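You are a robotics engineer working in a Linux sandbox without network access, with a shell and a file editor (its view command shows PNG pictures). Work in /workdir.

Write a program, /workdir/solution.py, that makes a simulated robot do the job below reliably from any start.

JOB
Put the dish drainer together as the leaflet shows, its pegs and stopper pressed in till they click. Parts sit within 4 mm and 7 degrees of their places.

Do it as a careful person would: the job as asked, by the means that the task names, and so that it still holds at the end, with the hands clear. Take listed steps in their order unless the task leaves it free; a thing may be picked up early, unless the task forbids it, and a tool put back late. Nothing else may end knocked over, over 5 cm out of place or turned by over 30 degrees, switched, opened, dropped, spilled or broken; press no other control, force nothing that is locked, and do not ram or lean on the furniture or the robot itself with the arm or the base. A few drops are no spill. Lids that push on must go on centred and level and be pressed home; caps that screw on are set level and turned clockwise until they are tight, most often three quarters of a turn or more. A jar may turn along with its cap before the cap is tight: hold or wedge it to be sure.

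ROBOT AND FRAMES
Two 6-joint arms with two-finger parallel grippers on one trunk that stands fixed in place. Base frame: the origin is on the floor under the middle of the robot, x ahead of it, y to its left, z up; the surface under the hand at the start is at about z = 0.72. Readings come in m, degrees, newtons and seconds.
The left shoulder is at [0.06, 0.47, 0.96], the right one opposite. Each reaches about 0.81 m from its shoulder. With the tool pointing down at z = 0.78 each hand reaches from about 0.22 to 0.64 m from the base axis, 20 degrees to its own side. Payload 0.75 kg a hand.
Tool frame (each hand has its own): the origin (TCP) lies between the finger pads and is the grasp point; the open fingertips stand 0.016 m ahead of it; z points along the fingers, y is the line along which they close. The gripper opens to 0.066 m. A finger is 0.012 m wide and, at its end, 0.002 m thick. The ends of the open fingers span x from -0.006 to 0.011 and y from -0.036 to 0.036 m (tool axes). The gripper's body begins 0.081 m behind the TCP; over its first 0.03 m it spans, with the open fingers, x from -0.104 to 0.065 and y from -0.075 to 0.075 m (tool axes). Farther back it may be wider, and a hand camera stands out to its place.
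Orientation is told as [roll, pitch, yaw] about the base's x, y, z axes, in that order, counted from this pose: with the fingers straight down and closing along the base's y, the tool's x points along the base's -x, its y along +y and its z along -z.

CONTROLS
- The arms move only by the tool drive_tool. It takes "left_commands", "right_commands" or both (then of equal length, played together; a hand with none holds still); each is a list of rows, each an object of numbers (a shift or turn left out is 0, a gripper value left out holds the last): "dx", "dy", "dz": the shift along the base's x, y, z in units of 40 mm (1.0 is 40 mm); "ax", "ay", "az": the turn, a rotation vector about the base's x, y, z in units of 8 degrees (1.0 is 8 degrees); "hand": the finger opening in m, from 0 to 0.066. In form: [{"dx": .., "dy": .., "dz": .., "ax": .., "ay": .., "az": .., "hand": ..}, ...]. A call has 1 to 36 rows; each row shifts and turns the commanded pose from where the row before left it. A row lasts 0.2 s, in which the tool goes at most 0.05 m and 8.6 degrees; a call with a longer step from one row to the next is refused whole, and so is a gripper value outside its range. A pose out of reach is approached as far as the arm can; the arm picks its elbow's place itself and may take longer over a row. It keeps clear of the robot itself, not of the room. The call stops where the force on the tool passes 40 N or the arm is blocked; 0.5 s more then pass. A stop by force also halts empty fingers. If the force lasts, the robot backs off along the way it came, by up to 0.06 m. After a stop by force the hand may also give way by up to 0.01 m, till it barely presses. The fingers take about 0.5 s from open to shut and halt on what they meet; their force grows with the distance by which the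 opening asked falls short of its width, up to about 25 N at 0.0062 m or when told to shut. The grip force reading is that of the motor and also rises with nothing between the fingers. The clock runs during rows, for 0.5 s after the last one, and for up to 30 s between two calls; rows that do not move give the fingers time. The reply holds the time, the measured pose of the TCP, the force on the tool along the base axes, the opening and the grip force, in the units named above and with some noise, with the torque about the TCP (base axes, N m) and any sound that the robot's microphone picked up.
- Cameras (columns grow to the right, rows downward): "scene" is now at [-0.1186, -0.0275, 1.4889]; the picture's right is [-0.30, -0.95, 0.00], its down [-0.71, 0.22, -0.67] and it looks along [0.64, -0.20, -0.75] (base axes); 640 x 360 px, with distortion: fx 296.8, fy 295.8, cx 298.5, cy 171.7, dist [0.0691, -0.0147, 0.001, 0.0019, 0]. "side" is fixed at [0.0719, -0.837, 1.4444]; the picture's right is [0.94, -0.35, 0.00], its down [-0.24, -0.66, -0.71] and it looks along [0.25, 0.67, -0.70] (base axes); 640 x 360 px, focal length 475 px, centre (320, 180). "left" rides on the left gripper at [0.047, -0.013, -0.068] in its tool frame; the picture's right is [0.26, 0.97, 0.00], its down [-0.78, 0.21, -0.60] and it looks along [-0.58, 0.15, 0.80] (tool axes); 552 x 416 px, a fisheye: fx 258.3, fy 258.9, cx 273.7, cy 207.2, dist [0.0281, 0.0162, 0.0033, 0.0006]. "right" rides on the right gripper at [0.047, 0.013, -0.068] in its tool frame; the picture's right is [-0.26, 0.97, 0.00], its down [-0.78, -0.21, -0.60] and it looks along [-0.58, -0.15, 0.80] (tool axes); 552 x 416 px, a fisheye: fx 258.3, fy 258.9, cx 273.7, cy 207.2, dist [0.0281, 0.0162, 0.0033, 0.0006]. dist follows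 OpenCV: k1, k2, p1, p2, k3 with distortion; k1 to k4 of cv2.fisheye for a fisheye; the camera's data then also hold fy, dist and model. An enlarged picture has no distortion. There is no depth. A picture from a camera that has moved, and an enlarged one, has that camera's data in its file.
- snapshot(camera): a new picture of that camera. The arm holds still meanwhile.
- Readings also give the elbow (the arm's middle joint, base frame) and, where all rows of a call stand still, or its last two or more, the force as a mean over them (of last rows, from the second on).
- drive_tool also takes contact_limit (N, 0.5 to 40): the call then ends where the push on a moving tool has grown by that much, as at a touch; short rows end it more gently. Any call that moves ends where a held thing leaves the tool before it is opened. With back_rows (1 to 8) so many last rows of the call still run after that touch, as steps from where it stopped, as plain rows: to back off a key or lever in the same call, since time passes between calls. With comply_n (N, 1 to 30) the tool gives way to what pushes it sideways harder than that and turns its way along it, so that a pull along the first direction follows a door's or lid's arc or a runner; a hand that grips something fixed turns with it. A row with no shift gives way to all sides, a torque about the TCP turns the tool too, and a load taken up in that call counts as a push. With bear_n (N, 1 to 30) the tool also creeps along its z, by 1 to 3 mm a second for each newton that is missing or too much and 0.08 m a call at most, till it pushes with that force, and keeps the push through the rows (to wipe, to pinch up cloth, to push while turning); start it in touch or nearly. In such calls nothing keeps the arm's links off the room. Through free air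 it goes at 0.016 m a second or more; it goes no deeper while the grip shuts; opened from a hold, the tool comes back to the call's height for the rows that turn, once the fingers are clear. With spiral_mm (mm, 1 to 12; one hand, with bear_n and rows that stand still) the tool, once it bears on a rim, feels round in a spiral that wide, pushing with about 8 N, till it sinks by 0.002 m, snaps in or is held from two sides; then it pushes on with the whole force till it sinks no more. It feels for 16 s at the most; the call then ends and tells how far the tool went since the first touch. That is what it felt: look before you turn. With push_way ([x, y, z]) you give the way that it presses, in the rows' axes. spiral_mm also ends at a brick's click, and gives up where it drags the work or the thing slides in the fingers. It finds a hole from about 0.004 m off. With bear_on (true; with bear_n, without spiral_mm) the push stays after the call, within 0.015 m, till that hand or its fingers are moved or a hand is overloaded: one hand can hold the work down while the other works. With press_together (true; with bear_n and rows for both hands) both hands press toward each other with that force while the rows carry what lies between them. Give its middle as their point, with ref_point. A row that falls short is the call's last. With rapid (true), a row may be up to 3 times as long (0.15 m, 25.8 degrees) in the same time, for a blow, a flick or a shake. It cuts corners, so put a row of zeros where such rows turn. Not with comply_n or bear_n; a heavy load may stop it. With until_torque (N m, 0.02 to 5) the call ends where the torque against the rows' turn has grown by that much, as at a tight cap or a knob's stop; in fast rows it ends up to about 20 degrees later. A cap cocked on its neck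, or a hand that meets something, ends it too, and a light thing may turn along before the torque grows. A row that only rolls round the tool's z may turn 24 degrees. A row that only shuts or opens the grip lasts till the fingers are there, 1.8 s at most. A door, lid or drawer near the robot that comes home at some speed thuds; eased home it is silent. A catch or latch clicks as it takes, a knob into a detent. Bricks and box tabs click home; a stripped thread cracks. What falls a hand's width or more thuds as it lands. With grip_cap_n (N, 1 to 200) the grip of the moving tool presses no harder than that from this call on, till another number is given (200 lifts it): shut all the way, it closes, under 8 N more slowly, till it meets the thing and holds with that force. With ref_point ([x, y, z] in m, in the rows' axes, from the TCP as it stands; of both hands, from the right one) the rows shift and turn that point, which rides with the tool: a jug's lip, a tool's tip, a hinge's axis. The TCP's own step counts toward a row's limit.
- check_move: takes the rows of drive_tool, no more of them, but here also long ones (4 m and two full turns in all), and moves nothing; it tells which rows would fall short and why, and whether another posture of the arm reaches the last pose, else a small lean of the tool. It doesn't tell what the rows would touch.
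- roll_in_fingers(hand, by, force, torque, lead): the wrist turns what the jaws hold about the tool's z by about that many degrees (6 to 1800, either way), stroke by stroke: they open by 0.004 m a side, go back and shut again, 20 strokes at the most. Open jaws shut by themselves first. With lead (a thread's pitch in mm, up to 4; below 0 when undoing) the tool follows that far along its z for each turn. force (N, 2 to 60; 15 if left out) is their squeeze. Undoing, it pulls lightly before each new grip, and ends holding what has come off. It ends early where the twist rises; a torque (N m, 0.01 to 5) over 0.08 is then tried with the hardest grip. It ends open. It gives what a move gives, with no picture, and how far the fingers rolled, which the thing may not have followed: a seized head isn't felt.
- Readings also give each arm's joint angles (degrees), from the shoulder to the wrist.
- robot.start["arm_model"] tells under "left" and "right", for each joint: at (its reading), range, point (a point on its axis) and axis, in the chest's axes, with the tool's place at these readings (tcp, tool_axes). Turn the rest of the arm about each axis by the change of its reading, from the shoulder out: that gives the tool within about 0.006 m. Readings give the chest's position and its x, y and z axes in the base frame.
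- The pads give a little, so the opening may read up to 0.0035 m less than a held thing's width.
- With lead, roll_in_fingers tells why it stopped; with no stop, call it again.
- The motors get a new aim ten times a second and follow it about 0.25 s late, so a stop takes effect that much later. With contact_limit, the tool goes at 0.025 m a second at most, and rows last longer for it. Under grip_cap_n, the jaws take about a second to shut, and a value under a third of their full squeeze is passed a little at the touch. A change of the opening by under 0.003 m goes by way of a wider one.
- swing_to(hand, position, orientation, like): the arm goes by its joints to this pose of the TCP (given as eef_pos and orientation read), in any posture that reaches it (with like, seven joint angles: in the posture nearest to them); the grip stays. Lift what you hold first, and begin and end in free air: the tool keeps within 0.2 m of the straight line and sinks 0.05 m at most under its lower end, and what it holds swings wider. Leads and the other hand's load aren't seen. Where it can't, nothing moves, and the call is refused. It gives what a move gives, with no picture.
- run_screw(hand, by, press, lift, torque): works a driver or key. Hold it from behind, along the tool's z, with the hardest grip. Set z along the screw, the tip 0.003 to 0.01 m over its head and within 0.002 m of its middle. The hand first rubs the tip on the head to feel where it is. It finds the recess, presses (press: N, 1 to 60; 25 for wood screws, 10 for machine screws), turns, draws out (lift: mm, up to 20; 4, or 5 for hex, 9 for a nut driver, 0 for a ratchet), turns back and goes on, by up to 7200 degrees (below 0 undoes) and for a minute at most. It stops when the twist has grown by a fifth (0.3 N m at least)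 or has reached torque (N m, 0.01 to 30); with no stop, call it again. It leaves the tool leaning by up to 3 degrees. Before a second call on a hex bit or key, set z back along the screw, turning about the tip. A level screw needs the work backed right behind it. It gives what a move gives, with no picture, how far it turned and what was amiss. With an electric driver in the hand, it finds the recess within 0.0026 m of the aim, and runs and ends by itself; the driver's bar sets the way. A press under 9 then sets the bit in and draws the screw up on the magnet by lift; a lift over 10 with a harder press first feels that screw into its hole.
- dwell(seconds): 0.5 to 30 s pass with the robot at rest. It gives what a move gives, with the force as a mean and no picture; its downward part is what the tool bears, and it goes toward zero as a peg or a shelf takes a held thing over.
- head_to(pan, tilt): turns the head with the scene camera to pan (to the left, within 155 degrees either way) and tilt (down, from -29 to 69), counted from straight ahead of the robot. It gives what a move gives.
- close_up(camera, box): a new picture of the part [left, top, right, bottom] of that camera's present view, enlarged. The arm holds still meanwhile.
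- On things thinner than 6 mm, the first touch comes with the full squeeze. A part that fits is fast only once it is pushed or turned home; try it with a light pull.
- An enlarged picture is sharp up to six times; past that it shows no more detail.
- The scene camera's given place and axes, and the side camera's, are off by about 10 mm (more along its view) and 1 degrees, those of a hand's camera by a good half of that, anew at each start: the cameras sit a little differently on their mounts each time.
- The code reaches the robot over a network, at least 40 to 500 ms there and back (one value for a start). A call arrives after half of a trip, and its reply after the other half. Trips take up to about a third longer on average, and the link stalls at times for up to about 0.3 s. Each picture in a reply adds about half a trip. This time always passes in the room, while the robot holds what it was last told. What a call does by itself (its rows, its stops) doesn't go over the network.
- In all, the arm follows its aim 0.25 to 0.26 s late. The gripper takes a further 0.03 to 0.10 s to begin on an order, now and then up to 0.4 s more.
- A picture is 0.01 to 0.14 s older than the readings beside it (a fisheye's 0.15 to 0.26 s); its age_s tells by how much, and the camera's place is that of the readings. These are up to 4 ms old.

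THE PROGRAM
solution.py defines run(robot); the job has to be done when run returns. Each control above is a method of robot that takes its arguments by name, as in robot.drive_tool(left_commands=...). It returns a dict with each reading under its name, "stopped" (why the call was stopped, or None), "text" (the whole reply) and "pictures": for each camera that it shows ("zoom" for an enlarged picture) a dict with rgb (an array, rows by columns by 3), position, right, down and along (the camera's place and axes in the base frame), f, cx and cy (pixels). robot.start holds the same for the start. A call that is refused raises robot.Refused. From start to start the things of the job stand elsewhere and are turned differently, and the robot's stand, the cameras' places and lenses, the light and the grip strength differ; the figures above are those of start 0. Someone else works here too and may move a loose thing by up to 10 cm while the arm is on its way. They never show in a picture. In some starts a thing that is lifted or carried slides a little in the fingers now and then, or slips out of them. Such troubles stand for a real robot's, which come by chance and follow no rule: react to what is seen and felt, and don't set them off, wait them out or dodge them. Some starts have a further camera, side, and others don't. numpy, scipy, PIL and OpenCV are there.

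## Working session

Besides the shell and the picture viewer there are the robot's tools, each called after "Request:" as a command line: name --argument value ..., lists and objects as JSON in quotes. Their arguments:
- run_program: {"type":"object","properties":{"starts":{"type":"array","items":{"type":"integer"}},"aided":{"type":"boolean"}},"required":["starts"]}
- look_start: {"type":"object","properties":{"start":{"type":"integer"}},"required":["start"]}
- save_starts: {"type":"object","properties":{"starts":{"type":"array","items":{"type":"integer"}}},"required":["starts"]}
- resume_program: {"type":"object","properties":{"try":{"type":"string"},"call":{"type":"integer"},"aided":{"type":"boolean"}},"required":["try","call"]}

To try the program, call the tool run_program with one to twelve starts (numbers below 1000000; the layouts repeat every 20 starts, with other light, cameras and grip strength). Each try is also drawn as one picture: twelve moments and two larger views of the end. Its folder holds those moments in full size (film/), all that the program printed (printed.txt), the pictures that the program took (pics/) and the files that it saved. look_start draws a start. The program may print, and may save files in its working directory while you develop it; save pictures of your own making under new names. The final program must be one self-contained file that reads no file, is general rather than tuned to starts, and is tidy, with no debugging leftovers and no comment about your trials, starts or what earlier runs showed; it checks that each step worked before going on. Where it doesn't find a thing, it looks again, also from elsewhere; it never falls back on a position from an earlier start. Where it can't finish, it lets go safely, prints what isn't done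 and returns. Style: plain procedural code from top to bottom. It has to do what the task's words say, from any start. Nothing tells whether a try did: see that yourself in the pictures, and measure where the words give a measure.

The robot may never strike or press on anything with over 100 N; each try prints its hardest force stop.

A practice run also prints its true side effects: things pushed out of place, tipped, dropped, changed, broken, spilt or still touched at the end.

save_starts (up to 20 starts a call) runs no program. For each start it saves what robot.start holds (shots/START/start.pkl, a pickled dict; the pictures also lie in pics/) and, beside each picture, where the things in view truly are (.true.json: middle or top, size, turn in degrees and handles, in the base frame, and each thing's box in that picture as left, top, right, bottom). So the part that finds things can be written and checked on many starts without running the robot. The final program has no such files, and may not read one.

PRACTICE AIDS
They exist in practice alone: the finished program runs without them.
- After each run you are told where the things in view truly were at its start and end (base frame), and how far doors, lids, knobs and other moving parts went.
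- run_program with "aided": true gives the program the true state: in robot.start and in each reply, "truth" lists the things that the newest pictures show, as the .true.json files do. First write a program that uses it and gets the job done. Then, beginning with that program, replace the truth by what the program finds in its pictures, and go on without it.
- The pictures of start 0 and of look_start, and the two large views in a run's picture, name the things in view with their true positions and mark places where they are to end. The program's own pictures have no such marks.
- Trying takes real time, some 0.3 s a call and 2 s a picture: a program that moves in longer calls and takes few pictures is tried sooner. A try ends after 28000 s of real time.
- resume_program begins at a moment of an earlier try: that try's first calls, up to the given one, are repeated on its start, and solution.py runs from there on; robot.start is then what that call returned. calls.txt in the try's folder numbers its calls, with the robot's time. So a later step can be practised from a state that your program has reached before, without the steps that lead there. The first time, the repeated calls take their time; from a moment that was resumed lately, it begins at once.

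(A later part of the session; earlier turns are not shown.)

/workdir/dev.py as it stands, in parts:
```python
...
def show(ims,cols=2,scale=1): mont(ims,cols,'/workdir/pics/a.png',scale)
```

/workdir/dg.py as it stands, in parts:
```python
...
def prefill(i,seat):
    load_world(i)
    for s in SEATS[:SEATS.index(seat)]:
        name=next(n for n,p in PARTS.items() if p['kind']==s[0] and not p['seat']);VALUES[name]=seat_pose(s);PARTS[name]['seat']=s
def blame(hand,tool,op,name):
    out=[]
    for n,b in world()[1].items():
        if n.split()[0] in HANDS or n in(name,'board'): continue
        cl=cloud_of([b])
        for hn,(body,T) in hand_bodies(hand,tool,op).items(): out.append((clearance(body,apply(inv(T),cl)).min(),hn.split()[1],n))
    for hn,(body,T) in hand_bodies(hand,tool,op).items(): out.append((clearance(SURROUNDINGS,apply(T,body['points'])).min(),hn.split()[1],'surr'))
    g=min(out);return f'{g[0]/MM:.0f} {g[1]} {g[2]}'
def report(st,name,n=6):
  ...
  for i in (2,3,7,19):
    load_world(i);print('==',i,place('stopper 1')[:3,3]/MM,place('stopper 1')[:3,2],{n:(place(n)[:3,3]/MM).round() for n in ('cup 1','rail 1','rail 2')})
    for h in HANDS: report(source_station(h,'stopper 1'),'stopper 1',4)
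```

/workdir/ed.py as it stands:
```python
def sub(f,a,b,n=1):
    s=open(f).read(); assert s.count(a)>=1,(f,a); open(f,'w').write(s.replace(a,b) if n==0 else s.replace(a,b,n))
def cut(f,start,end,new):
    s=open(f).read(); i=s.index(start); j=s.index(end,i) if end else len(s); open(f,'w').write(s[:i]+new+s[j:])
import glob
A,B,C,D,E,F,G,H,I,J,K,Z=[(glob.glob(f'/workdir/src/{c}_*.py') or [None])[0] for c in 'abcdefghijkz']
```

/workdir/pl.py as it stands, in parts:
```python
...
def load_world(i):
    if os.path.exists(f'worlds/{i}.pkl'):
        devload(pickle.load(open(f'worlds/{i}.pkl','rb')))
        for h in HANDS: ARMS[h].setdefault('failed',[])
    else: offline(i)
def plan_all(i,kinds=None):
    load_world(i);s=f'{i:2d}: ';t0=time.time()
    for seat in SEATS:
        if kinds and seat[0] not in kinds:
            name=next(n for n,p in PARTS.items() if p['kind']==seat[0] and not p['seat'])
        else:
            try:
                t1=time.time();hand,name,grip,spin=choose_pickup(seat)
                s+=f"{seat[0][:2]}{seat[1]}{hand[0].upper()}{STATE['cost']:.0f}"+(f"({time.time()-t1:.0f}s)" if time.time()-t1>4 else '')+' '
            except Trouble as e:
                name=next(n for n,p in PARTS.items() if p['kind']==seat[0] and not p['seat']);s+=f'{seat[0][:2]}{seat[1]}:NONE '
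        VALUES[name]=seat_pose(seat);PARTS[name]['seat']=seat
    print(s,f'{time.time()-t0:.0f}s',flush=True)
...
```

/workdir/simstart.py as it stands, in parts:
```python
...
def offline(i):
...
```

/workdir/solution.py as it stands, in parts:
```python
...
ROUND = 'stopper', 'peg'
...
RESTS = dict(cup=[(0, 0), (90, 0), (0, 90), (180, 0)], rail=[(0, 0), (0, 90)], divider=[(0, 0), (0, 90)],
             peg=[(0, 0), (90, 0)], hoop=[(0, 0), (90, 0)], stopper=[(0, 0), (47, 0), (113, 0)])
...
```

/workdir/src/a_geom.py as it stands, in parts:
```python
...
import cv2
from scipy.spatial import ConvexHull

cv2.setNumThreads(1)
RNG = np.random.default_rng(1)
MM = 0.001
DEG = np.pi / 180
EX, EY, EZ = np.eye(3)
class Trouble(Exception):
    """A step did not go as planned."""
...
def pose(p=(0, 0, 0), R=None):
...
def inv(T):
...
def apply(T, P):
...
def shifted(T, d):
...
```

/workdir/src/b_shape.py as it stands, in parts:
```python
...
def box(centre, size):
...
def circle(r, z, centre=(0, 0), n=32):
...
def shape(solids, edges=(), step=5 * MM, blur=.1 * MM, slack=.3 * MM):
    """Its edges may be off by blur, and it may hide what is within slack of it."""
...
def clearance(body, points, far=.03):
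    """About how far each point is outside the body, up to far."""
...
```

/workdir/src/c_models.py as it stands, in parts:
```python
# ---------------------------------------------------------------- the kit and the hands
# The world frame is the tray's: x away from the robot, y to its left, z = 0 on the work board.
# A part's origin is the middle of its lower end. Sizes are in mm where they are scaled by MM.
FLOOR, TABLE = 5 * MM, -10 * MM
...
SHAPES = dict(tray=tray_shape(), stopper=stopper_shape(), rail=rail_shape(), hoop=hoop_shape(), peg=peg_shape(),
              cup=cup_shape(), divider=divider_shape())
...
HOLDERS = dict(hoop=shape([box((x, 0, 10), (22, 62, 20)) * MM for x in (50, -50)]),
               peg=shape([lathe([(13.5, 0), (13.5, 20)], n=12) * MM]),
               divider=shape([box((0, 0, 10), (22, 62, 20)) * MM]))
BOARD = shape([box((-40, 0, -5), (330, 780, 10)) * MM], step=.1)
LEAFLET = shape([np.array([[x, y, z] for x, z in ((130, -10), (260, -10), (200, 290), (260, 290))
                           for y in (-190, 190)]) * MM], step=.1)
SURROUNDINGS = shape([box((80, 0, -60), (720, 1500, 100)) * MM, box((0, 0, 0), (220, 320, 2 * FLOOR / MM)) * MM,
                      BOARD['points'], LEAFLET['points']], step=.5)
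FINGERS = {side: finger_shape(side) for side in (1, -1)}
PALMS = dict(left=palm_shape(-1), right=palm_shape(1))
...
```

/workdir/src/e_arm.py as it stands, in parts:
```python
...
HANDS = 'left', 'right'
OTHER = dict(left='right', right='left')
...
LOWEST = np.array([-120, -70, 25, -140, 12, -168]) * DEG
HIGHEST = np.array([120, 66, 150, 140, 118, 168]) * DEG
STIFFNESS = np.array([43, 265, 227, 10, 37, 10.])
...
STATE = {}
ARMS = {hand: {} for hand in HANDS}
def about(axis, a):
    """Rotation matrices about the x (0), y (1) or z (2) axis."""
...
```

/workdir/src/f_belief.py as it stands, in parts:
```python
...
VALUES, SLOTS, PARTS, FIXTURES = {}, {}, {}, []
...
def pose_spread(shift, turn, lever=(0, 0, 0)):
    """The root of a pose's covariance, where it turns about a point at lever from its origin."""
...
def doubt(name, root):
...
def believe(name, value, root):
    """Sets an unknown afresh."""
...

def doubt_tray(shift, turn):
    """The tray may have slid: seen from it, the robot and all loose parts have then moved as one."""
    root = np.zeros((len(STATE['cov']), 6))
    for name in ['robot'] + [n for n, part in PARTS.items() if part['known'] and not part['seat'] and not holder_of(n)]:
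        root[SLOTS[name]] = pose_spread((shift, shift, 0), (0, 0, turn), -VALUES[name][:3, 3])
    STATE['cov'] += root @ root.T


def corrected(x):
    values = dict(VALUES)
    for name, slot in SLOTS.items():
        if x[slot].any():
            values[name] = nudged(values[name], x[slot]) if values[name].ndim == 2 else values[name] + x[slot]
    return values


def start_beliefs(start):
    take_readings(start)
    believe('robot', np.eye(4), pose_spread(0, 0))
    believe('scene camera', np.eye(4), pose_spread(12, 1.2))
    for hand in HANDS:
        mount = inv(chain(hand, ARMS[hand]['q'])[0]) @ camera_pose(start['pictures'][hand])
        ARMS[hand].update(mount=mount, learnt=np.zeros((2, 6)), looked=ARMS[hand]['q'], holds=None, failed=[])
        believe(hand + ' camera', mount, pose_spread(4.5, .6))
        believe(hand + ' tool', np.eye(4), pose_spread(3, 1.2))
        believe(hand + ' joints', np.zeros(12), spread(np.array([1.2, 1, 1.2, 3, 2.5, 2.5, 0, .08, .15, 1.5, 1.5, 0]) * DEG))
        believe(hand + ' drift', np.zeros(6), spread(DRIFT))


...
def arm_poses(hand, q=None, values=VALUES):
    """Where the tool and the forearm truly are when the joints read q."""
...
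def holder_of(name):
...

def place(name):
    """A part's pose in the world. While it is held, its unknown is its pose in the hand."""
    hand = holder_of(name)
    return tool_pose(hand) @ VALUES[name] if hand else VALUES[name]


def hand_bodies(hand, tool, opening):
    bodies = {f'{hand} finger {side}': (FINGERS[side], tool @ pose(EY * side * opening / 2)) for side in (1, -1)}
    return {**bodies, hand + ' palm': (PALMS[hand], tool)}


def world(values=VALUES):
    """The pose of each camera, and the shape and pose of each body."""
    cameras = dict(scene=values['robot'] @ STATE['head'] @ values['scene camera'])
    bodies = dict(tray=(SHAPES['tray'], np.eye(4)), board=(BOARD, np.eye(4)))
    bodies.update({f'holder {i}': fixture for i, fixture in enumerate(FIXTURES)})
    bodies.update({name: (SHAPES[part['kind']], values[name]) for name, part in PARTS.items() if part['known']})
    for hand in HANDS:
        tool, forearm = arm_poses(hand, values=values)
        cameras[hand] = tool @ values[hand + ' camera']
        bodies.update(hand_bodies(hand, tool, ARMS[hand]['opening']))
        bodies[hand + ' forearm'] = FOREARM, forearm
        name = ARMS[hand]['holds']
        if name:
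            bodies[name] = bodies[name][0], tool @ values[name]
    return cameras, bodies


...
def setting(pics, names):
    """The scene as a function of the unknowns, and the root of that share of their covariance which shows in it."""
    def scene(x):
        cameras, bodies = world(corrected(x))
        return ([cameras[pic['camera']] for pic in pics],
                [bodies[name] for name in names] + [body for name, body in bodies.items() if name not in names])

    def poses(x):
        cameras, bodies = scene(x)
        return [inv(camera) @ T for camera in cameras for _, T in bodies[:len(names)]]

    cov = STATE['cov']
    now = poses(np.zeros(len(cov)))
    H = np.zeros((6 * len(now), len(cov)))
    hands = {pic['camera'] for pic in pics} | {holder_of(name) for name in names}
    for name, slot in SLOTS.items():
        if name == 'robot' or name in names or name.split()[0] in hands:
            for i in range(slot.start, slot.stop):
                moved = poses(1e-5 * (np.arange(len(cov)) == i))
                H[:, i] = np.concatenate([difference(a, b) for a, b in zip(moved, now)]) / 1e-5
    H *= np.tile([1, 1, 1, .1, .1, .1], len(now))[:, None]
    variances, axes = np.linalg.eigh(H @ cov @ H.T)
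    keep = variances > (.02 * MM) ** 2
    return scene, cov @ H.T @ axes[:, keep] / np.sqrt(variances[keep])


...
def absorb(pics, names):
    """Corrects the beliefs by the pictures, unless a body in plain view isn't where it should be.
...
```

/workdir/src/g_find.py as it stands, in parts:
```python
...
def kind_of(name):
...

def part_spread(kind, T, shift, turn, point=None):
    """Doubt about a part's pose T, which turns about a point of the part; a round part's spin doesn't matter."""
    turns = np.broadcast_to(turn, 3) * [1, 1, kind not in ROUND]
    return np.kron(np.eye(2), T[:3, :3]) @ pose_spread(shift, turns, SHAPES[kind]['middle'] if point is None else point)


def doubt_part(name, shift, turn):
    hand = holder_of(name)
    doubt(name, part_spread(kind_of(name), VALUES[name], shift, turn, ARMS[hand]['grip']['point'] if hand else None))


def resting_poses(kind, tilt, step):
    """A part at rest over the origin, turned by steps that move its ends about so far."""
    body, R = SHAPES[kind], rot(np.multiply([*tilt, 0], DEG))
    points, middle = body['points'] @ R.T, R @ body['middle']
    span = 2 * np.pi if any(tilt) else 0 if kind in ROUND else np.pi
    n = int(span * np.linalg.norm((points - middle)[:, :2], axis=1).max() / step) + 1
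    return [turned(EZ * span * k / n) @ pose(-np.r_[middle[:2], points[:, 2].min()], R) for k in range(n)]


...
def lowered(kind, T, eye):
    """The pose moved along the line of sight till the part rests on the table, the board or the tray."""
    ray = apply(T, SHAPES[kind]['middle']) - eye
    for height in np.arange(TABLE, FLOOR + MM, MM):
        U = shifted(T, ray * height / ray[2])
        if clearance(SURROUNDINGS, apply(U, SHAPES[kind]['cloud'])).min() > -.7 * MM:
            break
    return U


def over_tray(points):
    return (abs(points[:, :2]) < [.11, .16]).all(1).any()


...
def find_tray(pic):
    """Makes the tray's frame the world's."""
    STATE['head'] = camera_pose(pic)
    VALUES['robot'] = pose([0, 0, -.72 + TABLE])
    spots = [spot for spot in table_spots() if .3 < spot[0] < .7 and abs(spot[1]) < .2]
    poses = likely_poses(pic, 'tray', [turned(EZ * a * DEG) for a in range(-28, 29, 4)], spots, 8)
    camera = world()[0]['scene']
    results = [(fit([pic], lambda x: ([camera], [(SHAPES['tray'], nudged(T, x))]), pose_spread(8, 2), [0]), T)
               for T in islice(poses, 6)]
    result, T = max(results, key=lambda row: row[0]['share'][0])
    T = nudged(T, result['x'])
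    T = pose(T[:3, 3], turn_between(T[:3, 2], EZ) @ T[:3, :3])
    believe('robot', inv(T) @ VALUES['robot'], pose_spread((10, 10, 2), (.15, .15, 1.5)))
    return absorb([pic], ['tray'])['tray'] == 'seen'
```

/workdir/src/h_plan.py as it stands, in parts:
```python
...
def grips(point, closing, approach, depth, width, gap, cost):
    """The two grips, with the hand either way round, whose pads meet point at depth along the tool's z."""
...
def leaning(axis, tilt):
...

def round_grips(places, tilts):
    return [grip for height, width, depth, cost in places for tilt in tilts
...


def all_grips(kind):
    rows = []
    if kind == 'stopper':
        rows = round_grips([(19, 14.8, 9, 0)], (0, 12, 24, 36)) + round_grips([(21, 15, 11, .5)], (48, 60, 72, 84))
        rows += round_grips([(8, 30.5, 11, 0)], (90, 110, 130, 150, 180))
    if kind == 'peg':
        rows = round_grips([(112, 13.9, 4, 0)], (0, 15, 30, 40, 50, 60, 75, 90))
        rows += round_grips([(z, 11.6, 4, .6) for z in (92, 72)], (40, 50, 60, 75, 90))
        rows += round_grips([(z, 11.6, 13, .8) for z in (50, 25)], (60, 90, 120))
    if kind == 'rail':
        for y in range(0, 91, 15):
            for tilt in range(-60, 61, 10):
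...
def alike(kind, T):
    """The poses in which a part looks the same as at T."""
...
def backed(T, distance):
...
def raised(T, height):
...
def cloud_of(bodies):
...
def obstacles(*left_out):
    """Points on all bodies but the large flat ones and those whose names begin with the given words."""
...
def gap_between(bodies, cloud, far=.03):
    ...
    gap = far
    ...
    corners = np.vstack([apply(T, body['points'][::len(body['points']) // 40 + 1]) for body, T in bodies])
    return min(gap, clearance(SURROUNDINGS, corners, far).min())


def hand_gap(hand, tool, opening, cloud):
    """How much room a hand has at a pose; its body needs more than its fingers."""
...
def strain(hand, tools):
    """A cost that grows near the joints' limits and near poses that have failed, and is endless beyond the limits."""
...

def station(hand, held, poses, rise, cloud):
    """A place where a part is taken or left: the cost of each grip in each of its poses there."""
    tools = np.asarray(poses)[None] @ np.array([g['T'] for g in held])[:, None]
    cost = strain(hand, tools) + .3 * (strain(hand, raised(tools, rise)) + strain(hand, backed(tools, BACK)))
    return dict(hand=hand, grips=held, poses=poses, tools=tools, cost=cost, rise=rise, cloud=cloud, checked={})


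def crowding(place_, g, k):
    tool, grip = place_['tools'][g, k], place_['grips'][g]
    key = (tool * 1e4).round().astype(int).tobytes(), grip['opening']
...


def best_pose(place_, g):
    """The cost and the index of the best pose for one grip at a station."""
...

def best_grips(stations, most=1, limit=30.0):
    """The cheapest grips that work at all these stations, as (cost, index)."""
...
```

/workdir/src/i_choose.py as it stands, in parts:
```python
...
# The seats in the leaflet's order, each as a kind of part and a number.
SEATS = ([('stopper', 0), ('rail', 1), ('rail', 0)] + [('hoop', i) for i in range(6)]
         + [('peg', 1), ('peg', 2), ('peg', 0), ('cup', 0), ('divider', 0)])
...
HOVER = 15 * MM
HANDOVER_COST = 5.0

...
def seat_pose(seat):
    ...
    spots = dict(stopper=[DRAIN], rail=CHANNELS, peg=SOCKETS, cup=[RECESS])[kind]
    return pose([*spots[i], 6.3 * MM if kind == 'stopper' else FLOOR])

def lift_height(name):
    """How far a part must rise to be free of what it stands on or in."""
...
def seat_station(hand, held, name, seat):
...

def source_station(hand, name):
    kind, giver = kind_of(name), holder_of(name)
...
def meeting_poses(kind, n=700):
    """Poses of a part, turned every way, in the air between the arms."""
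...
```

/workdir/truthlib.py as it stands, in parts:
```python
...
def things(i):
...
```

```bash
cd /workdir && cat >> dg.py <<'EOF'
def topview(title=''):
    im=np.full((380,640,3),255,np.uint8);s=.6
    def px(P): return np.c_[320-P[:,1]*s/MM,170-P[:,0]*s/MM].astype(np.int32)
    for n,(b,T) in world()[1].items():
        if n.split()[0] in HANDS: continue
        if n=='board': cv2.polylines(im,[cv2.convexHull(px(apply(T,b['points'])))],True,(0,120,200));continue
        for u in px(apply(T,b['cloud'])): cv2.circle(im,tuple(u.tolist()),0,(0,0,255) if 'stopper' in n else (0,0,0))
    cv2.putText(im,f"{title} {(-VALUES['robot'][:2,3]).round(3)}",(5,15),0,.5,(255,0,0));return im
EOF
cat > t.py <<'EOF'
from dg import *
ims=[]
for i in (12,14,2,3,7,10):
    load_world(i);ims.append(topview(i))
show(ims,2)
EOF
python t.py 2>&1 | tail -3
```

```text
(no output)
```

View /workdir/pics/a.png

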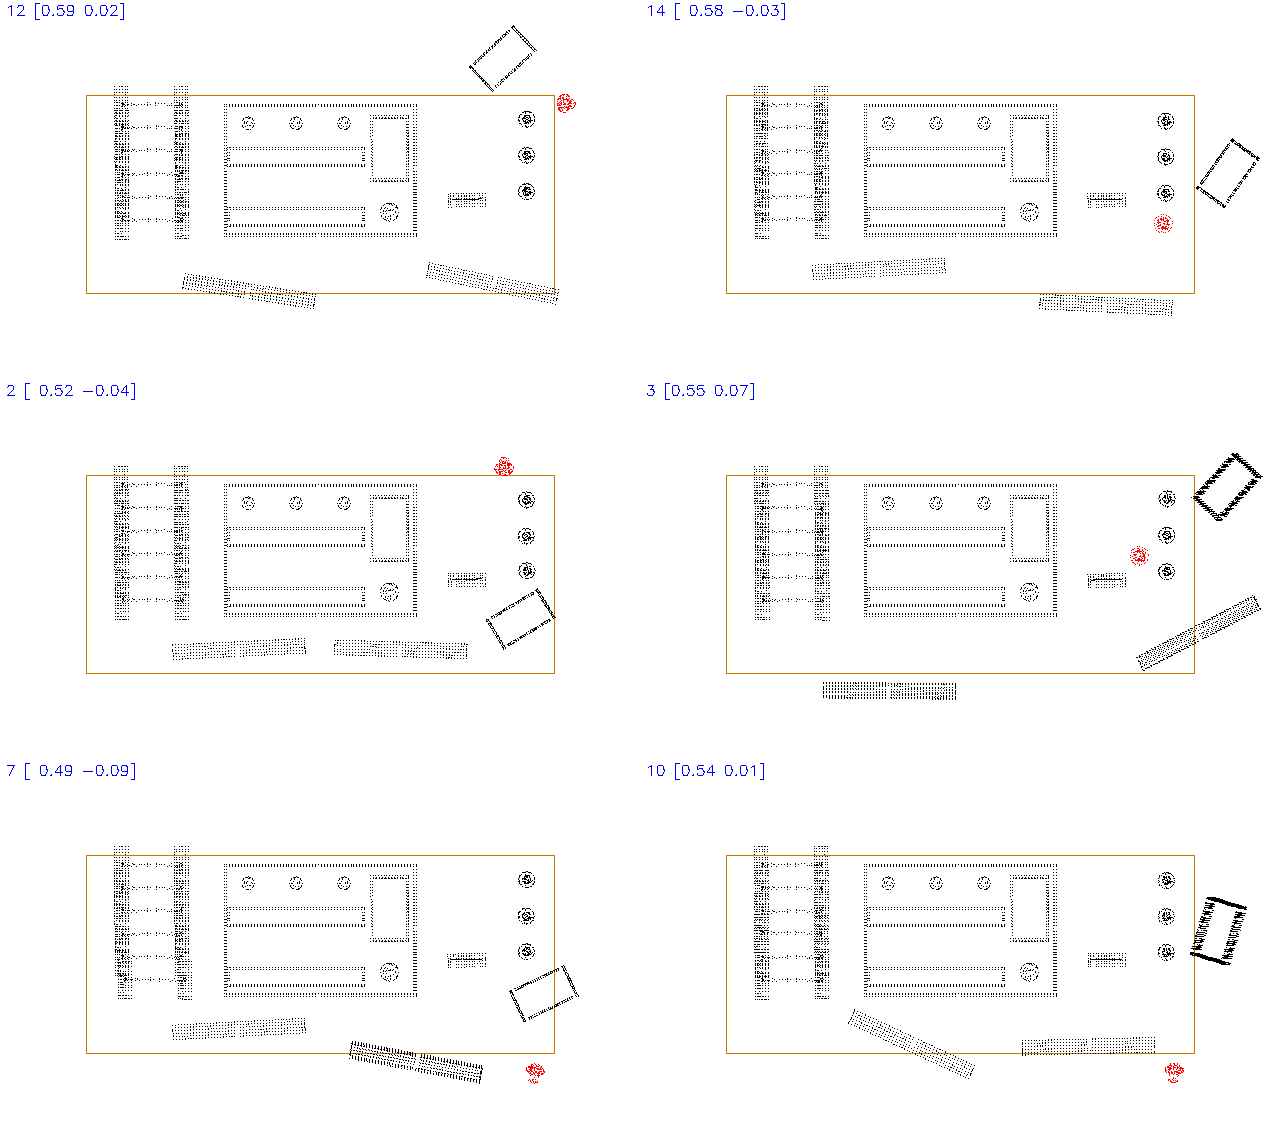

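```bash
cd /workdir && cat > e2.py <<'EOF'
from ed import *
# models
sub(C,"# The world frame is the tray's: x away from the robot, y to its left, z = 0 on the work board.","# The world frame lies where the tray first stands: x away from the robot, y to its left, z = 0 on the work board.")
cut(C,"SURROUNDINGS =","FINGERS =",'''SURROUNDINGS = shape([box((80, 0, -60), (720, 1500, 100)) * MM, BOARD['points'], LEAFLET['points']], step=.5)
TRAY_FLOOR = shape([box((0, 0, 0), (.22, .32, 2 * FLOOR))], step=.5)
''')
sub(E,"HIGHEST = np.array([120, 66, 150, 140, 118, 168]) * DEG","HIGHEST = np.array([120, 67, 162, 140, 118, 168]) * DEG")
# belief
cut(F,"def doubt_tray(","def corrected","")
cut(F,"def place(name):","def hand_bodies",'''def place(name, values=VALUES):
    """A part's pose in the world. Its unknown is its pose in the hand that holds it, or on the tray once seated."""
    hand = holder_of(name)
    if hand:
        return arm_poses(hand, values=values)[0] @ values[name]
    return values['tray'] @ values[name] if PARTS[name]['seat'] else values[name]


def ground_gap(points, far=.03):
    """How far the nearest of these points is from the table, the board, the leaflet and the tray's floor."""
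    return min(clearance(SURROUNDINGS, points, far).min(), clearance(TRAY_FLOOR, apply(inv(VALUES['tray']), points), far).min())


''')
cut(F,"    bodies = dict(tray=","    for hand in HANDS:\n        tool, forearm",'''    bodies = {'board': (BOARD, np.eye(4)), **{f'holder {i}': fixture for i, fixture in enumerate(FIXTURES)}}
    bodies.update({name: (SHAPES[part['kind']], place(name, values)) for name, part in PARTS.items() if part['known']})
''')
sub(F,'''        name = ARMS[hand]['holds']
        if name:
            bodies[name] = bodies[name][0], tool @ values[name]
''','')
sub(F,"if name == 'robot' or name in names or","if name in ('robot', 'tray', *names) or")
sub(F,"    believe('robot', np.eye(4), pose_spread(0, 0))\n","    believe('robot', np.eye(4), pose_spread(0, 0))\n    believe('tray', np.eye(4), pose_spread(0, 0))\n")
# find
cut(G,"def part_spread","def doubt_part",'''def part_spread(kind, T, shift, turn, point=None):
    """Doubt about a part's pose T, which turns about a point of the part.

    A round part's spin doesn't matter, and the tray stays flat on the board."""
    shifts = np.broadcast_to(shift, 3) * [1, 1, kind != 'tray']
    turns = np.broadcast_to(turn, 3) * ([0, 0, .3] if kind == 'tray' else [1, 1, kind not in ROUND])
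    return np.kron(np.eye(2), T[:3, :3]) @ pose_spread(shifts, turns, SHAPES[kind]['middle'] if point is None else point)


''')
cut(G,"def doubt_part","def resting_poses",'''def doubt_part(name, shift, turn):
    """A part may have moved; if it is held, it turns about the finger pads."""
    pads = apply(inv(VALUES[name]), EZ * 8 * MM) if holder_of(name) else None
    doubt(name, part_spread(kind_of(name), VALUES[name], shift, turn, pads))


''')
sub(G,"if clearance(SURROUNDINGS, apply(U, SHAPES[kind]['cloud'])).min() > -.7 * MM:","if ground_gap(apply(U, SHAPES[kind]['cloud'])) > -.7 * MM:")
sub(G,"return (abs(points[:, :2]) < [.11, .16]).all(1).any()","return (abs(apply(inv(VALUES['tray']), points)[:, :2]) < [.11, .16]).all(1).any()")
sub(G,'''    return absorb([pic], ['tray'])['tray'] == 'seen\'''','''    PARTS['tray']['known'] = True
    PARTS['tray']['known'] = absorb([pic], ['tray'])['tray'] == 'seen\'''')
sub(G,'''    """Makes the tray's frame the world's."""
''','''    """Lays the world's frame where the tray stands."""
''')
sub(H,"return min(gap, clearance(SURROUNDINGS, corners, far).min())","return min(gap, ground_gap(corners, far))")
# grips
cut(H,"def round_grips","def all_grips",'''def round_grips(places, tilts, roll=0):
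    R = about(0, roll * DEG)
    return [grip for height, width, depth, cost in places for tilt in tilts
            for grip in grips((0, 0, height), R @ EY, R @ leaning(EY, tilt), depth, width, 7,
                              cost + (min(tilt, 90) / 45) ** 2 + (roll / 7) ** 2)]


''')
cut(H,"    if kind == 'stopper':\n        rows = round","    if kind == 'peg'",'''    if kind == 'stopper':
        for roll in (0, 8, -8):
            rows += round_grips([(19, 14.8, 9, 0), (24, 15, 12, 1)], range(0, 43, 6), roll)
            rows += round_grips([(21, 15, 11, .5), (22, 15, 13, 1)], range(48, 97, 8), roll)
        rows += round_grips([(8, 30.5, 12, 0)], (90, 110, 130, 150, 180))
''')
cut(H,"def station(","def crowding",'''def station(hand, held, poses, rise, cloud):
    """A place where a part is taken or left: the cost of each grip in each of its poses there."""
    tools = np.asarray(poses)[None] @ np.array([g['T'] for g in held])[:, None]
    cost = strain(hand, tools) + .3 * (strain(hand, raised(tools, rise)) + strain(hand, backed(tools, BACK)))
    cost[(tools[..., 2, :3] @ PALMS[hand]['points'].T).min(-1) + tools[..., 2, 3] < TABLE + 5 * MM] = np.inf
    return dict(hand=hand, grips=held, poses=poses, tools=tools, cost=cost, rise=rise, cloud=cloud, checked={})


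''')
cut(H,"def crowding","def best_pose",'''def crowding(stop, g, k):
    """A cost that grows as the hand has less room at a station, and on its way in and out."""
    tool, grip = stop['tools'][g, k], stop['grips'][g]
    if (g, k) not in stop['checked']:
        gap = np.inf
        for T in (tool, backed(tool, BACK / 2), backed(tool, BACK), raised(tool, stop['rise'])):
            if gap > .5 * MM:
                gap = min(gap, hand_gap(stop['hand'], T, grip['opening'], stop['cloud']))
        stop['checked'][g, k] = max(0, 6 * MM / gap - 1) * .7 if gap > .5 * MM else np.inf
    return stop['checked'][g, k]


''')
sub(H,"place_","stop",0)
I='src/i_choose.py'
sub(I,"[('stopper', 0), ('rail', 1), ('rail', 0)]","[('stopper', 0), ('rail', 0), ('rail', 1)]")
sub(I,"HANDOVER_COST = 5.0","RELAY_COST = 5.0")
sub(I,"return pose([*spots[i], 6.3 * MM if kind == 'stopper' else FLOOR])","return VALUES['tray'] @ pose([*spots[i], 6.3 * MM if kind == 'stopper' else FLOOR])")
cut(I,"def source_station",None,'''def meeting_poses(kind):
    """Poses of a part, turned every way, in the air between the arms."""
    turns = Rotation.random(700, random_state=2).as_matrix()
    middles = np.random.default_rng(2).uniform([.3, -.06, .94], [.42, .06, 1], (len(turns), 3))
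    return np.array([VALUES['robot'] @ pose(p, R) @ pose(-SHAPES[kind]['middle']) for p, R in zip(middles, turns)])


def board_poses(kind, cloud):
    """Poses in which a part can rest on a free piece of the board."""
    body, poses = SHAPES[kind], []
    rests = [resting_poses(kind, tilt, .3 * body['radius']) for tilt in RESTS[kind][kind in HOLDERS:]]
    for k, spot in enumerate(np.random.default_rng(2).uniform([-.2, -.38, 0], [.05, .38, 0], (4000, 3))):
        rest = rests[k % len(rests)]
        T = shifted(rest[k // len(rests) % len(rest)], spot)
        points = apply(T, body['cloud'])
        if (len(poses) < 400 and clearance(BOARD, points * [1, 1, 0]).max() < 1e-6 and not over_tray(points)
                and clearance(body, apply(inv(T), cloud[np.linalg.norm(cloud - spot, axis=1) < .15])).min(initial=1) > .02):
            poses.append(T)
    return np.array(poses).reshape(-1, 4, 4)


def hands_crowding(giver, first, second):
    """A cost that grows as two hands with these grips on one part come near each other."""
    gap, aloft = np.inf, pose(EZ)
    for a, b in ((0, 0), (BACK / 2, 0), (0, BACK / 2), (BACK, 0), (0, BACK)):
        if gap > 3 * MM:
            cloud = cloud_of(hand_bodies(giver, backed(aloft @ first['T'], a), first['opening']).values())
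            gap = min(gap, hand_gap(OTHER[giver], backed(aloft @ second['T'], b), second['opening'], cloud))
    return max(0, 20 * MM / gap - 1) if gap > 3 * MM else np.inf


def best_relay(giver, firsts, taker, name, seat, in_air):
    """The cheapest way to change the grip on a part, from one of these (cost, grip) to one that suits the seat.

    If none does, any other grip is a step on."""
    kind, cloud = seat[0], obstacles(*HANDS, name)
    seconds = best_grips([seat_station(taker, GRIPS[kind], name, seat)], 12 if kind in ROUND else 60)
    seconds += [(40 + GRIPS[kind][g]['cost'], g) for g in RNG.choice(len(GRIPS[kind]), 5 if kind in ROUND else 30)]
    takes = [(cost, GRIPS[kind][g], spin) for cost, g in seconds for spin in alike(kind, np.eye(4))]
    poses, rise = (meeting_poses(kind), 0) if in_air else (board_poses(kind, cloud), 25 * MM)
    held = [grip for _, grip in firsts]
    poses = poses[np.argsort(station(giver, held, poses, rise, cloud)['cost'].min(0))[:300]]
    giving = station(giver, held, poses, rise, cloud)
    taking = station(taker, [dict(grip, T=spin @ grip['T']) for _, grip, spin in takes], poses, rise, cloud)
    total = ((giving['cost'].T + [row[0] for row in firsts]).T[:, None].astype(np.float32)
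             + (taking['cost'].T + [row[0] for row in takes]).T.astype(np.float32))
    paired = set()
    for _ in range(2500 if total.size else 0):
        i, j, k = np.unravel_index(total.argmin(), total.shape)
        if not np.isfinite(total[i, j, k]):
            break
        if in_air and (i, j) not in paired:
            paired.add((i, j))
            total[i, j] += hands_crowding(giver, held[i], taking['grips'][j])
        elif (i, k) not in giving['checked']:
            total[i, :, k] += crowding(giving, i, k)
        elif (j, k) not in taking['checked']:
            total[:, j, k] += crowding(taking, j, k)
        else:
            return dict(cost=total[i, j, k] + RELAY_COST, first=held[i], pose=poses[k], in_air=in_air,
                        grip=takes[j][1], spin=takes[j][2])
    return dict(cost=np.inf)


def choose_relay(giver, firsts, name, seat):
    """Slim parts go from hand to hand, the others by way of the board, unless that doesn't serve."""
    ways = [(OTHER[giver], True), (giver, False), (OTHER[giver], False)]
    best = dict(cost=np.inf)
    for taker, in_air in ways if seat[0] in HOLDERS else ways[::-1]:
        if best['cost'] > 25 or not (in_air or seat[0] in HOLDERS):
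            best = min(best, best_relay(giver, firsts, taker, name, seat, in_air), key=lambda relay: relay['cost'])
    return best


def choose_pickup(seat):
    """The hand, part, grip and turn of the part with which to begin filling a seat."""
    kind, best = seat[0], (np.inf,)
    sources = [(name, station(hand, GRIPS[kind], alike(kind, place(name)), lift_height(name), obstacles(*HANDS, name)))
               for name in PARTS if kind_of(name) == kind and PARTS[name]['known'] and not PARTS[name]['seat']
               for hand in HANDS]
    for name, source in sources:
        for cost, g in best_grips([source, seat_station(source['hand'], GRIPS[kind], name, seat)], 1, min(best[0], 30)):
            best = cost, name, source, g
    if best[0] > RELAY_COST + 3:
        starts = [(best_grips([source], 16), name, source) for name, source in sources]
        for found, name, source in sorted((row for row in starts if row[0]), key=lambda row: row[0][0][0])[:2]:
            if best[0] > RELAY_COST + 8 or found[0][0] == min(row[0][0][0] for row in starts if row[0]):
                relay = choose_relay(source['hand'], [(c, GRIPS[kind][g]) for c, g in found], name, seat)
                if relay['cost'] < best[0]:
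                    best = relay['cost'], name, source, next(g for _, g in found if GRIPS[kind][g] is relay['first'])
    if len(best) == 1:
        raise Trouble(f'no hand can take a {kind}')
    STATE['cost'], name, source, g = best
    return source['hand'], name, GRIPS[kind][g], inv(place(name)) @ source['poses'][best_pose(source, g)[1]]
''')
sub(A,"from scipy.spatial import ConvexHull\n","from scipy.spatial import ConvexHull\nfrom scipy.spatial.transform import Rotation\n")
sub('pl.py',"        for h in HANDS: ARMS[h].setdefault('failed',[])\n    else: offline(i)\n","""        for h in HANDS: ARMS[h].setdefault('failed',[])
        believe('tray',np.eye(4),pose_spread(0,0))
        th=truthlib.things(i);B=np.add([t['centre'] for t in th if t['name']=='cup divider'][0],[.05,.245,0]);B[2]=.73;VALUES['robot']=pose(-B)
    else: offline(i)
    PARTS['tray']=dict(kind='tray',known=True,seat=None)
""")
sub('pl.py',"VALUES[name]=seat_pose(seat);PARTS[name]['seat']=seat","""VALUES[name]=inv(VALUES['tray'])@seat_pose(seat);PARTS[name]['seat']=seat
        if seat==('rail',0) and VALUES['robot'][0,3]<-.56: VALUES['tray']=pose([-.044,0,0])""")
sub('dg.py',"VALUES[name]=seat_pose(s);PARTS[name]['seat']=s","""VALUES[name]=inv(VALUES['tray'])@seat_pose(s);PARTS[name]['seat']=s
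        if s==('rail',0) and VALUES['robot'][0,3]<-.56: VALUES['tray']=pose([-.044,0,0])""")
sub('dg.py',"out.append((clearance(SURROUNDINGS,apply(T,body['points'])).min()","out.append((ground_gap(apply(T,body['points']))")
EOF
python e2.py; export OMP_NUM_THREADS=1 OPENBLAS_NUM_THREADS=1; (timeout 550 python pl.py 0 2 3 7 5 8 > o1.txt 2>&1 & timeout 550 python pl.py 10 12 14 15 16 19 > o2.txt 2>&1; wait); cat o1.txt o2.txt
```

```text
 0: st0R0 ra0L1 ra1R1 ho0L1 ho1L1 ho2L1 ho3L0 ho4L0 ho5L0 pe1R0 pe2R1 pe0R0 cu0R0 di0R0  3s
 2: st0R59(13s) ra0L1 ra1L5 ho0L2 ho1L1 ho2L1 ho3L1 ho4L1 ho5L1 pe1R3 pe2:NONE pe0R1 cu0R0 di0R1  36s
 3: st0R3 ra0L0 ra1R7(4s) ho0L1 ho1L0 ho2L0 ho3L0 ho4L0 ho5L0 pe1:NONE pe2:NONE pe0R4 cu0R1 di0R2  47s
 7: st0R52(12s) ra0R1 ra1R1 ho0L2 ho1L1 ho2L1 ho3L1 ho4L0 ho5L0 pe1R1 pe2R2 pe0R0 cu0R0 di0R0  15s
 5: st0R0 ra0L1 ra1L3 ho0L1 ho1L1 ho2L0 ho3L0 ho4L0 ho5L0 pe1:NONE pe2:NONE pe0R2 cu0R1 di0R1  49s
 8: st0R0 ra0L1 ra1R4 ho0L1 ho1L0 ho2L0 ho3L0 ho4L0 ho5L0 pe1R2 pe2:NONE pe0R1 cu0R0 di0R0  25s
10: st0R12(15s) ra0L1 ra1L4 ho0L1 ho1L1 ho2L0 ho3L0 ho4L0 ho5L0 pe1:NONE pe2:NONE pe0R2 cu0R1 di0R1  58s
12: st0R2 ra0L1 ra1R10 ho0L1 ho1L1 ho2L0 ho3L0 ho4L1 ho5L1 pe1:NONE pe2:NONE pe0R2 cu0R6 di0R1  46s
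14: st0R0 ra0L2 ra1R7 ho0L2 ho1L1 ho2L1 ho3L1 ho4L1 ho5L1 pe1R3 pe2:NONE pe0R1 cu0R0 di0R1  22s
15: st0R4 ra0L0 ra1L2 ho0L1 ho1L0 ho2L0 ho3L0 ho4L0 ho5L0 pe1R2 pe2:NONE pe0R1 cu0R0 di0R0  25s
16: st0R0 ra0L1 ra1L1 ho0L0 ho1L0 ho2L0 ho3L0 ho4L0 ho5L0 pe1R3 pe2:NONE pe0R1 cu0R0 di0R0  25s
19: st0R10(13s) ra0L0 ra1L1 ho0L0 ho1L0 ho2L0 ho3L0 ho4L0 ho5L0 pe1R3 pe2:NONE pe0R1 cu0R0 di0R0  35s
```

```bash
cd /workdir && cat > e3.py <<'EOF'
from ed import *
I='src/i_choose.py'
sub(H,"def station(hand, held, poses, rise, cloud):","def station(hand, held, poses, rise, cloud, margin=0.0):")
sub(H,"rise=rise, cloud=cloud, checked={})","rise=rise, cloud=cloud, margin=margin, checked={})")
sub(H,"gap = min(gap, hand_gap(stop['hand'], T, grip['opening'], stop['cloud']))","gap = min(gap, hand_gap(stop['hand'], T, grip['opening'], stop['cloud']) - stop['margin'])")
cut(I,"def meeting_poses",None,'''def meeting_poses(kind):
    """Poses of a part, turned every way, in the air between the arms."""
    middles = RNG.uniform([.3, -.06, .94], [.42, .06, 1], (600, 3))
    return np.array([VALUES['robot'] @ pose(p, cv2.decomposeProjectionMatrix(RNG.normal(size=(3, 4)))[1])
                     @ pose(-SHAPES[kind]['middle']) for p in middles])


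def spare_poses(kind, cloud):
    """Poses in which a part can rest on a free piece of the board, or of the table beside it."""
    body, poses = SHAPES[kind], []
    rests = [resting_poses(kind, tilt, .3 * body['radius']) for tilt in RESTS[kind][kind in HOLDERS:]]
    for k, spot in enumerate(RNG.uniform([-.2, -.5, 0], [.05, .5, 0], (1500, 3))):
        rest = rests[k % len(rests)]
        T = shifted(rest[RNG.integers(len(rest))], spot)
        points, near = apply(T, body['cloud']), cloud[np.linalg.norm(cloud - spot, axis=1) < body['radius'] + .06]
        beyond = clearance(BOARD, points * [1, 1, 0])
        if ((beyond.max() < 1e-6 or beyond.min() > .025) and not over_tray(points)
                and clearance(body, apply(inv(T), near)).min(initial=1) > .02):
            poses.append(raised(T, TABLE * (beyond.min() > .025)))
    return np.array(poses)


def best_relay(giver, firsts, name, seat, in_air):
    """The cheapest way from one of these (cost, grip) to a grip that suits the seat.

    The part goes from hand to hand, or is put down. Put down anywhere, it is at least a step on."""
    kind, cloud = seat[0], obstacles(*HANDS, name)
    poses, rise, margin = (meeting_poses(kind), 0, 8 * MM) if in_air else (spare_poses(kind, cloud), 25 * MM, 0)
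    giving = station(giver, [grip for _, grip in firsts], poses, rise, cloud, 2 * margin)
    goals = [seat_station(hand, GRIPS[kind], name, seat) for hand in ([OTHER[giver]] if in_air else HANDS)]
    costs = giving['cost'] + [[cost] for cost, _ in firsts]
    order = np.argsort(costs + RNG.uniform(0, 8, costs.shape), axis=None)[:1500]
    free = ((i, k) for i, k in zip(*np.unravel_index(order, costs.shape)) if costs[i, k] + crowding(giving, i, k) < 25)
    best = dict(cost=np.inf)
    for i, k in islice(free, 90):
        cost, first, tool = RELAY_COST + costs[i, k] + crowding(giving, i, k), firsts[i][1], giving['tools'][i, k]
        relay = dict(cost=cost + 40, first=first, pose=poses[k], in_air=in_air)
        if relay['cost'] < best['cost'] and not in_air:
            best = relay
        hands = [body for d in (0, BACK) for body in hand_bodies(giver, backed(tool, d), first['opening']).values()]
        for goal in goals if cost < best['cost'] else []:
            taking = station(goal['hand'], GRIPS[kind], alike(kind, poses[k]), rise,
                             np.vstack([cloud, cloud_of(hands)]) if in_air else cloud, margin)
            if in_air:
                apart = np.linalg.norm(taking['tools'][..., :3, 3] - tool[:3, 3], axis=-1)
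                taking['cost'][(taking['tools'][..., :3, 2] @ tool[:3, 2] > .4) | (apart < 25 * MM)] = np.inf
            for onward, g in best_grips([taking, goal], 1, min(30, best['cost'] - cost)):
                best = dict(relay, cost=cost + onward, grip=GRIPS[kind][g], spin=spin_of(taking, g))
    return best


def spin_of(stop, g):
    """The turn of a part, into a pose that looks the same, for which a grip is best at a station."""
    return inv(stop['poses'][0]) @ stop['poses'][best_pose(stop, g)[1]]


def choose_relay(giver, firsts, name, seat):
    """Slim parts go from hand to hand and the others are put down, unless that doesn't serve."""
    slim = seat[0] in HOLDERS
    best = best_relay(giver, firsts, name, seat, slim)
    if best['cost'] > 25:
        best = min(best, best_relay(giver, firsts, name, seat, not slim), key=lambda relay: relay['cost'])
    return best


def choose_pickup(seat):
    """The hand, part, grip and turn of the part with which to begin filling a seat."""
    kind, best = seat[0], (np.inf,)
    sources = [(name, station(hand, GRIPS[kind], alike(kind, place(name)), lift_height(name), obstacles(*HANDS, name)))
               for name in PARTS if kind_of(name) == kind and PARTS[name]['known'] and not PARTS[name]['seat']
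               for hand in HANDS]
    for name, source in sources:
        for cost, g in best_grips([source, seat_station(source['hand'], GRIPS[kind], name, seat)], 1, min(best[0], 30)):
            best = cost, name, source, g
    starts = [(best_grips([source], 16), name, source) for name, source in sources] if best[0] > RELAY_COST + 3 else []
    for n, (found, name, source) in enumerate(sorted((row for row in starts if row[0]), key=lambda row: row[0][0])):
        if n == 0 or best[0] > 25:
            relay = choose_relay(source['hand'], [(c, GRIPS[kind][g]) for c, g in found], name, seat)
            if relay['cost'] < best[0]:
                best = relay['cost'], name, source, next(g for _, g in found if GRIPS[kind][g] is relay['first'])
    if len(best) == 1:
        raise Trouble(f'no hand can take a {kind}')
    STATE['cost'], name, source, g = best
    return source['hand'], name, GRIPS[kind][g], spin_of(source, g)
''')
sub(I,'''    middles = RNG.uniform([.3, -.06, .94], [.42, .06, 1], (600, 3))
    return np.array([VALUES['robot'] @ pose(p, cv2.decomposeProjectionMatrix(RNG.normal(size=(3, 4)))[1])
                     @ pose(-SHAPES[kind]['middle']) for p in middles])''','''    middles, turns = RNG.uniform([.3, -.06, .94], [.42, .06, 1], (600, 3)), Rotation.from_quat(RNG.normal(size=(600, 4)))
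    return np.array([VALUES['robot'] @ pose(p, R) @ pose(-SHAPES[kind]['middle']) for p, R in zip(middles, turns.as_matrix())])''')
EOF
python e3.py; export OMP_NUM_THREADS=1 OPENBLAS_NUM_THREADS=1; (timeout 550 python pl.py 2 3 7 5 8 > o1.txt 2>&1 & timeout 550 python pl.py 10 12 14 16 19 > o2.txt 2>&1; wait); cat o1.txt o2.txt
```

```text
 2: st0:NONE ra0L1 ra1L5 ho0L2 ho1L1 ho2L1 ho3L1 ho4L1 ho5L1 pe1R3 pe2R8 pe0R1 cu0R0 di0R1  10s
 3: st0R3 ra0L0 ra1R7 ho0L1 ho1L0 ho2L0 ho3L0 ho4L0 ho5L0 pe1:NONE pe2R8 pe0R4 cu0R1 di0R2  52s
 7: st0:NONE ra0R1 ra1R1 ho0L2 ho1L1 ho2L1 ho3L1 ho4L0 ho5L0 pe1R1 pe2R2 pe0R0 cu0R0 di0R0  9s
 5: st0R0 ra0L1 ra1L3 ho0L1 ho1L1 ho2L0 ho3L0 ho4L0 ho5L0 pe1:NONE pe2R8 pe0R2 cu0R1 di0R1  46s
 8: st0R0 ra0L1 ra1R4 ho0L1 ho1L0 ho2L0 ho3L0 ho4L0 ho5L0 pe1R2 pe2R8 pe0R1 cu0R0 di0R0  6s
10: st0R12(9s) ra0L1 ra1L4 ho0L1 ho1L1 ho2L0 ho3L0 ho4L0 ho5L0 pe1:NONE pe2R8 pe0R2 cu0R1 di0R1  53s
12: st0R2 ra0L1 ra1R45(8s) ho0L1 ho1L1 ho2L0 ho3L0 ho4L1 ho5L1 pe1:NONE pe2R8 pe0R2 cu0R6 di0R1  52s
14: st0R0 ra0L2 ra1R7 ho0L2 ho1L1 ho2L1 ho3L1 ho4L1 ho5L1 pe1R3 pe2R8 pe0R1 cu0R0 di0R1  7s
16: st0R0 ra0L1 ra1L1 ho0L0 ho1L0 ho2L0 ho3L0 ho4L0 ho5L0 pe1R3 pe2R8 pe0R1 cu0R0 di0R0  7s
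19: st0R10(7s) ra0L0 ra1L1 ho0L0 ho1L0 ho2L0 ho3L0 ho4L0 ho5L0 pe1R3 pe2R8 pe0R1 cu0R0 di0R0  12s
```

```bash
cd /workdir && cat > t.py <<'EOF'
from dg import *
seat=('peg',1);prefill(5,seat);name='peg 1'
for h in HANDS:
    st=seat_station(h,GRIPS['peg'],name,seat);report(st,name,4);print([(round(c,1),GRIPS['peg'][g]['point'][2],GRIPS['peg'][g]['T'][2,2].round(2)) for c,g in best_grips([st],10)])
for i in (2,7):
    load_world(i);name='stopper 1'
    src=station('right',GRIPS['stopper'],alike('stopper',place(name)),.025,obstacles(*HANDS,name))
    f=best_grips([src],16);print(i,[(round(c,1),GRIPS['stopper'][g]['point'][2].round(3),round(np.degrees(np.arccos(-GRIPS['stopper'][g]['T'][2,2])))) for c,g in f]);report(src,name,3)
EOF
python t.py
```

```text
left 136 reachable
  gap 26.0 cost 1.6 [  0.   0. 112.] z [ 0.35 -0.35 -0.87] x [-0.61  0.61 -0.5 ] [-35.  60.  36.  -6.  54.  12.] 30 finger cup 1
  gap 26.0 cost 1.5 [  0.   0. 112.] z [ 0.43 -0.25 -0.87] x [-0.75  0.43 -0.5 ] [-38.  60.  36.   5.  54.  -9.] 30 finger cup 1
  gap 26.0 cost 2.3 [  0.   0. 112.] z [ 0.17 -0.62 -0.77] x [ 0.2  -0.74  0.64] [ -29.   63.   35.  -34.   57. -121.] 30 finger cup 1
  gap 26.0 cost 0.4 [  0.   0. 112.] z [ 0.32 -0.56 -0.77] x [ 0.38 -0.66  0.64] [ -31.   55.   50.  -28.   42. -136.] 30 finger cup 1
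[(np.float64(0.8), np.float64(0.112), np.float64(-0.77)), (np.float64(1.1), np.float64(0.112), np.float64(-0.77)), (np.float64(1.3), np.float64(0.112), np.float64(-0.64)), (np.float64(1.4), np.float64(0.112), np.float64(-0.64)), (np.float64(1.7), np.float64(0.092), np.float64(-0.77)), (np.float64(1.8), np.float64(0.092), np.float64(-0.77)), (np.float64(2.0), np.float64(0.112), np.float64(-0.87)), (np.float64(2.1), np.float64(0.112), np.float64(-0.5)), (np.float64(2.1), np.float64(0.07200000000000001), np.float64(-0.77)), (np.float64(2.1), np.float64(0.092), np.float64(-0.64))]
right 0 reachable
[]
2 [(np.float64(9.8), np.float64(0.022), 88), (np.float64(11.1), np.float64(0.022), 88)]
right 222 reachable
  gap 1.8 cost 2.1 [ 0.  0. 22.] z [ 0.55 -0.51 -0.66] x [-0.81 -0.13 -0.58] [ 26.  65.  54. -58.  55.  61.] 6 palm surr
  gap 1.1 cost 1.9 [ 0.  0. 22.] z [ 0.56 -0.5  -0.67] x [-0.72  0.11 -0.69] [ 25.  65.  55. -58.  54.  77.] 5 palm surr
  gap 0.1 cost 2.0 [ 0.  0. 22.] z [ 0.56 -0.5  -0.66] x [-0.77 -0.01 -0.64] [ 25.  65.  54. -58.  55.  69.] 4 palm surr
7 [(np.float64(5.4), np.float64(0.008), 110), (np.float64(5.6), np.float64(0.008), 110), (np.float64(7.6), np.float64(0.008), 90), (np.float64(8.0), np.float64(0.008), 90), (np.float64(11.3), np.float64(0.022), 96), (np.float64(11.5), np.float64(0.022), 96), (np.float64(12.0), np.float64(0.022), 96), (np.float64(13.1), np.float64(0.022), 96)]
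right 135 reachable
  gap 4.6 cost 1.3 [0. 0. 8.] z [-0.01 -0.24 -0.97] x [ 0.96 -0.27  0.06] [  23.   16.  151.  -34.   23. -108.] 5 finger surr
  gap 4.5 cost 1.2 [0. 0. 8.] z [-0.01 -0.24 -0.97] x [-0.96  0.27 -0.06] [ 23.  16. 150. -34.  23.  71.] 5 finger surr
  gap 4.3 cost 4.1 [0. 0. 8.] z [ 0.08  0.24 -0.97] x [ 0.99 -0.1   0.06] [ -6.  14. 158.  71.  15. 109.] 4 finger surr
```

```bash
cd /workdir && cat > e4.py <<'EOF'
from ed import *
I='src/i_choose.py'
sub(I,"poses.append(raised(T, TABLE * (beyond.min() > .025)))","poses.extend(alike(kind, raised(T, MM + TABLE * (beyond.min() > .025))))")
sub(I,"(1500, 3))):","(1000, 3))):")
sub(I,'''    order = np.argsort(costs + RNG.uniform(0, 8, costs.shape), axis=None)[:1500]
    free = ((i, k) for i, k in zip(*np.unravel_index(order, costs.shape)) if costs[i, k] + crowding(giving, i, k) < 25)
''','''    order = np.argsort(costs + RNG.uniform(0, 3, costs.shape)).T[:1500 // len(firsts)]
    free = ((i, k) for row in order for i, k in enumerate(row) if costs[i, k] < 25 and crowding(giving, i, k) < 9)
''')
sub(I,"islice(free, 90)","islice(free, 150)")
sub(I,"starts = [(best_grips([source], 16), name, source)","starts = [(best_grips([source], 40)[::2], name, source)")
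EOF
python e4.py; export OMP_NUM_THREADS=1 OPENBLAS_NUM_THREADS=1; (timeout 550 python pl.py 2 3 7 5 8 > o1.txt 2>&1 & timeout 550 python pl.py 10 12 14 16 19 > o2.txt 2>&1; wait); cat o1.txt o2.txt
```

```text
 2: st0R15(18s) ra0L1 ra1L5 ho0L2 ho1L1 ho2L1 ho3L1 ho4L1 ho5L1 pe1R3 pe2R8(5s) pe0R1 cu0R0 di0R1  25s
 3: st0R3 ra0L0 ra1R7(5s) ho0L1 ho1L0 ho2L0 ho3L0 ho4L0 ho5L0 pe1R9(7s) pe2R8(4s) pe0R4 cu0R1 di0R2  20s
 7: st0R14(12s) ra0R1 ra1R1 ho0L2 ho1L1 ho2L1 ho3L1 ho4L0 ho5L0 pe1R1 pe2R2 pe0R0 cu0R0 di0R0  15s
 5: st0R0 ra0L1 ra1L3 ho0L1 ho1L1 ho2L0 ho3L0 ho4L0 ho5L0 pe1R9(30s) pe2R8(5s) pe0R2 cu0R1 di0R1  37s
 8: st0R0 ra0L1 ra1R4 ho0L1 ho1L0 ho2L0 ho3L0 ho4L0 ho5L0 pe1R2 pe2R8 pe0R1 cu0R0 di0R0  7s
10: st0R12(10s) ra0L1 ra1L4 ho0L1 ho1L1 ho2L0 ho3L0 ho4L0 ho5L0 pe1R8(28s) pe2R8(5s) pe0R2 cu0R1 di0R1  45s
12: st0R2 ra0L1 ra1R9(7s) ho0L1 ho1L1 ho2L0 ho3L0 ho4L1 ho5L1 pe1R9(6s) pe2R8(5s) pe0R2 cu0R6 di0R1  20s
14: st0R0 ra0L2 ra1R7 ho0L2 ho1L1 ho2L1 ho3L1 ho4L1 ho5L1 pe1R3 pe2R8(5s) pe0R1 cu0R0 di0R1  8s
16: st0R0 ra0L1 ra1L1 ho0L0 ho1L0 ho2L0 ho3L0 ho4L0 ho5L0 pe1R3 pe2R8 pe0R1 cu0R0 di0R0  7s
19: st0R11(10s) ra0L0 ra1L1 ho0L0 ho1L0 ho2L0 ho3L0 ho4L0 ho5L0 pe1R3 pe2R8 pe0R1 cu0R0 di0R0  15s
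```

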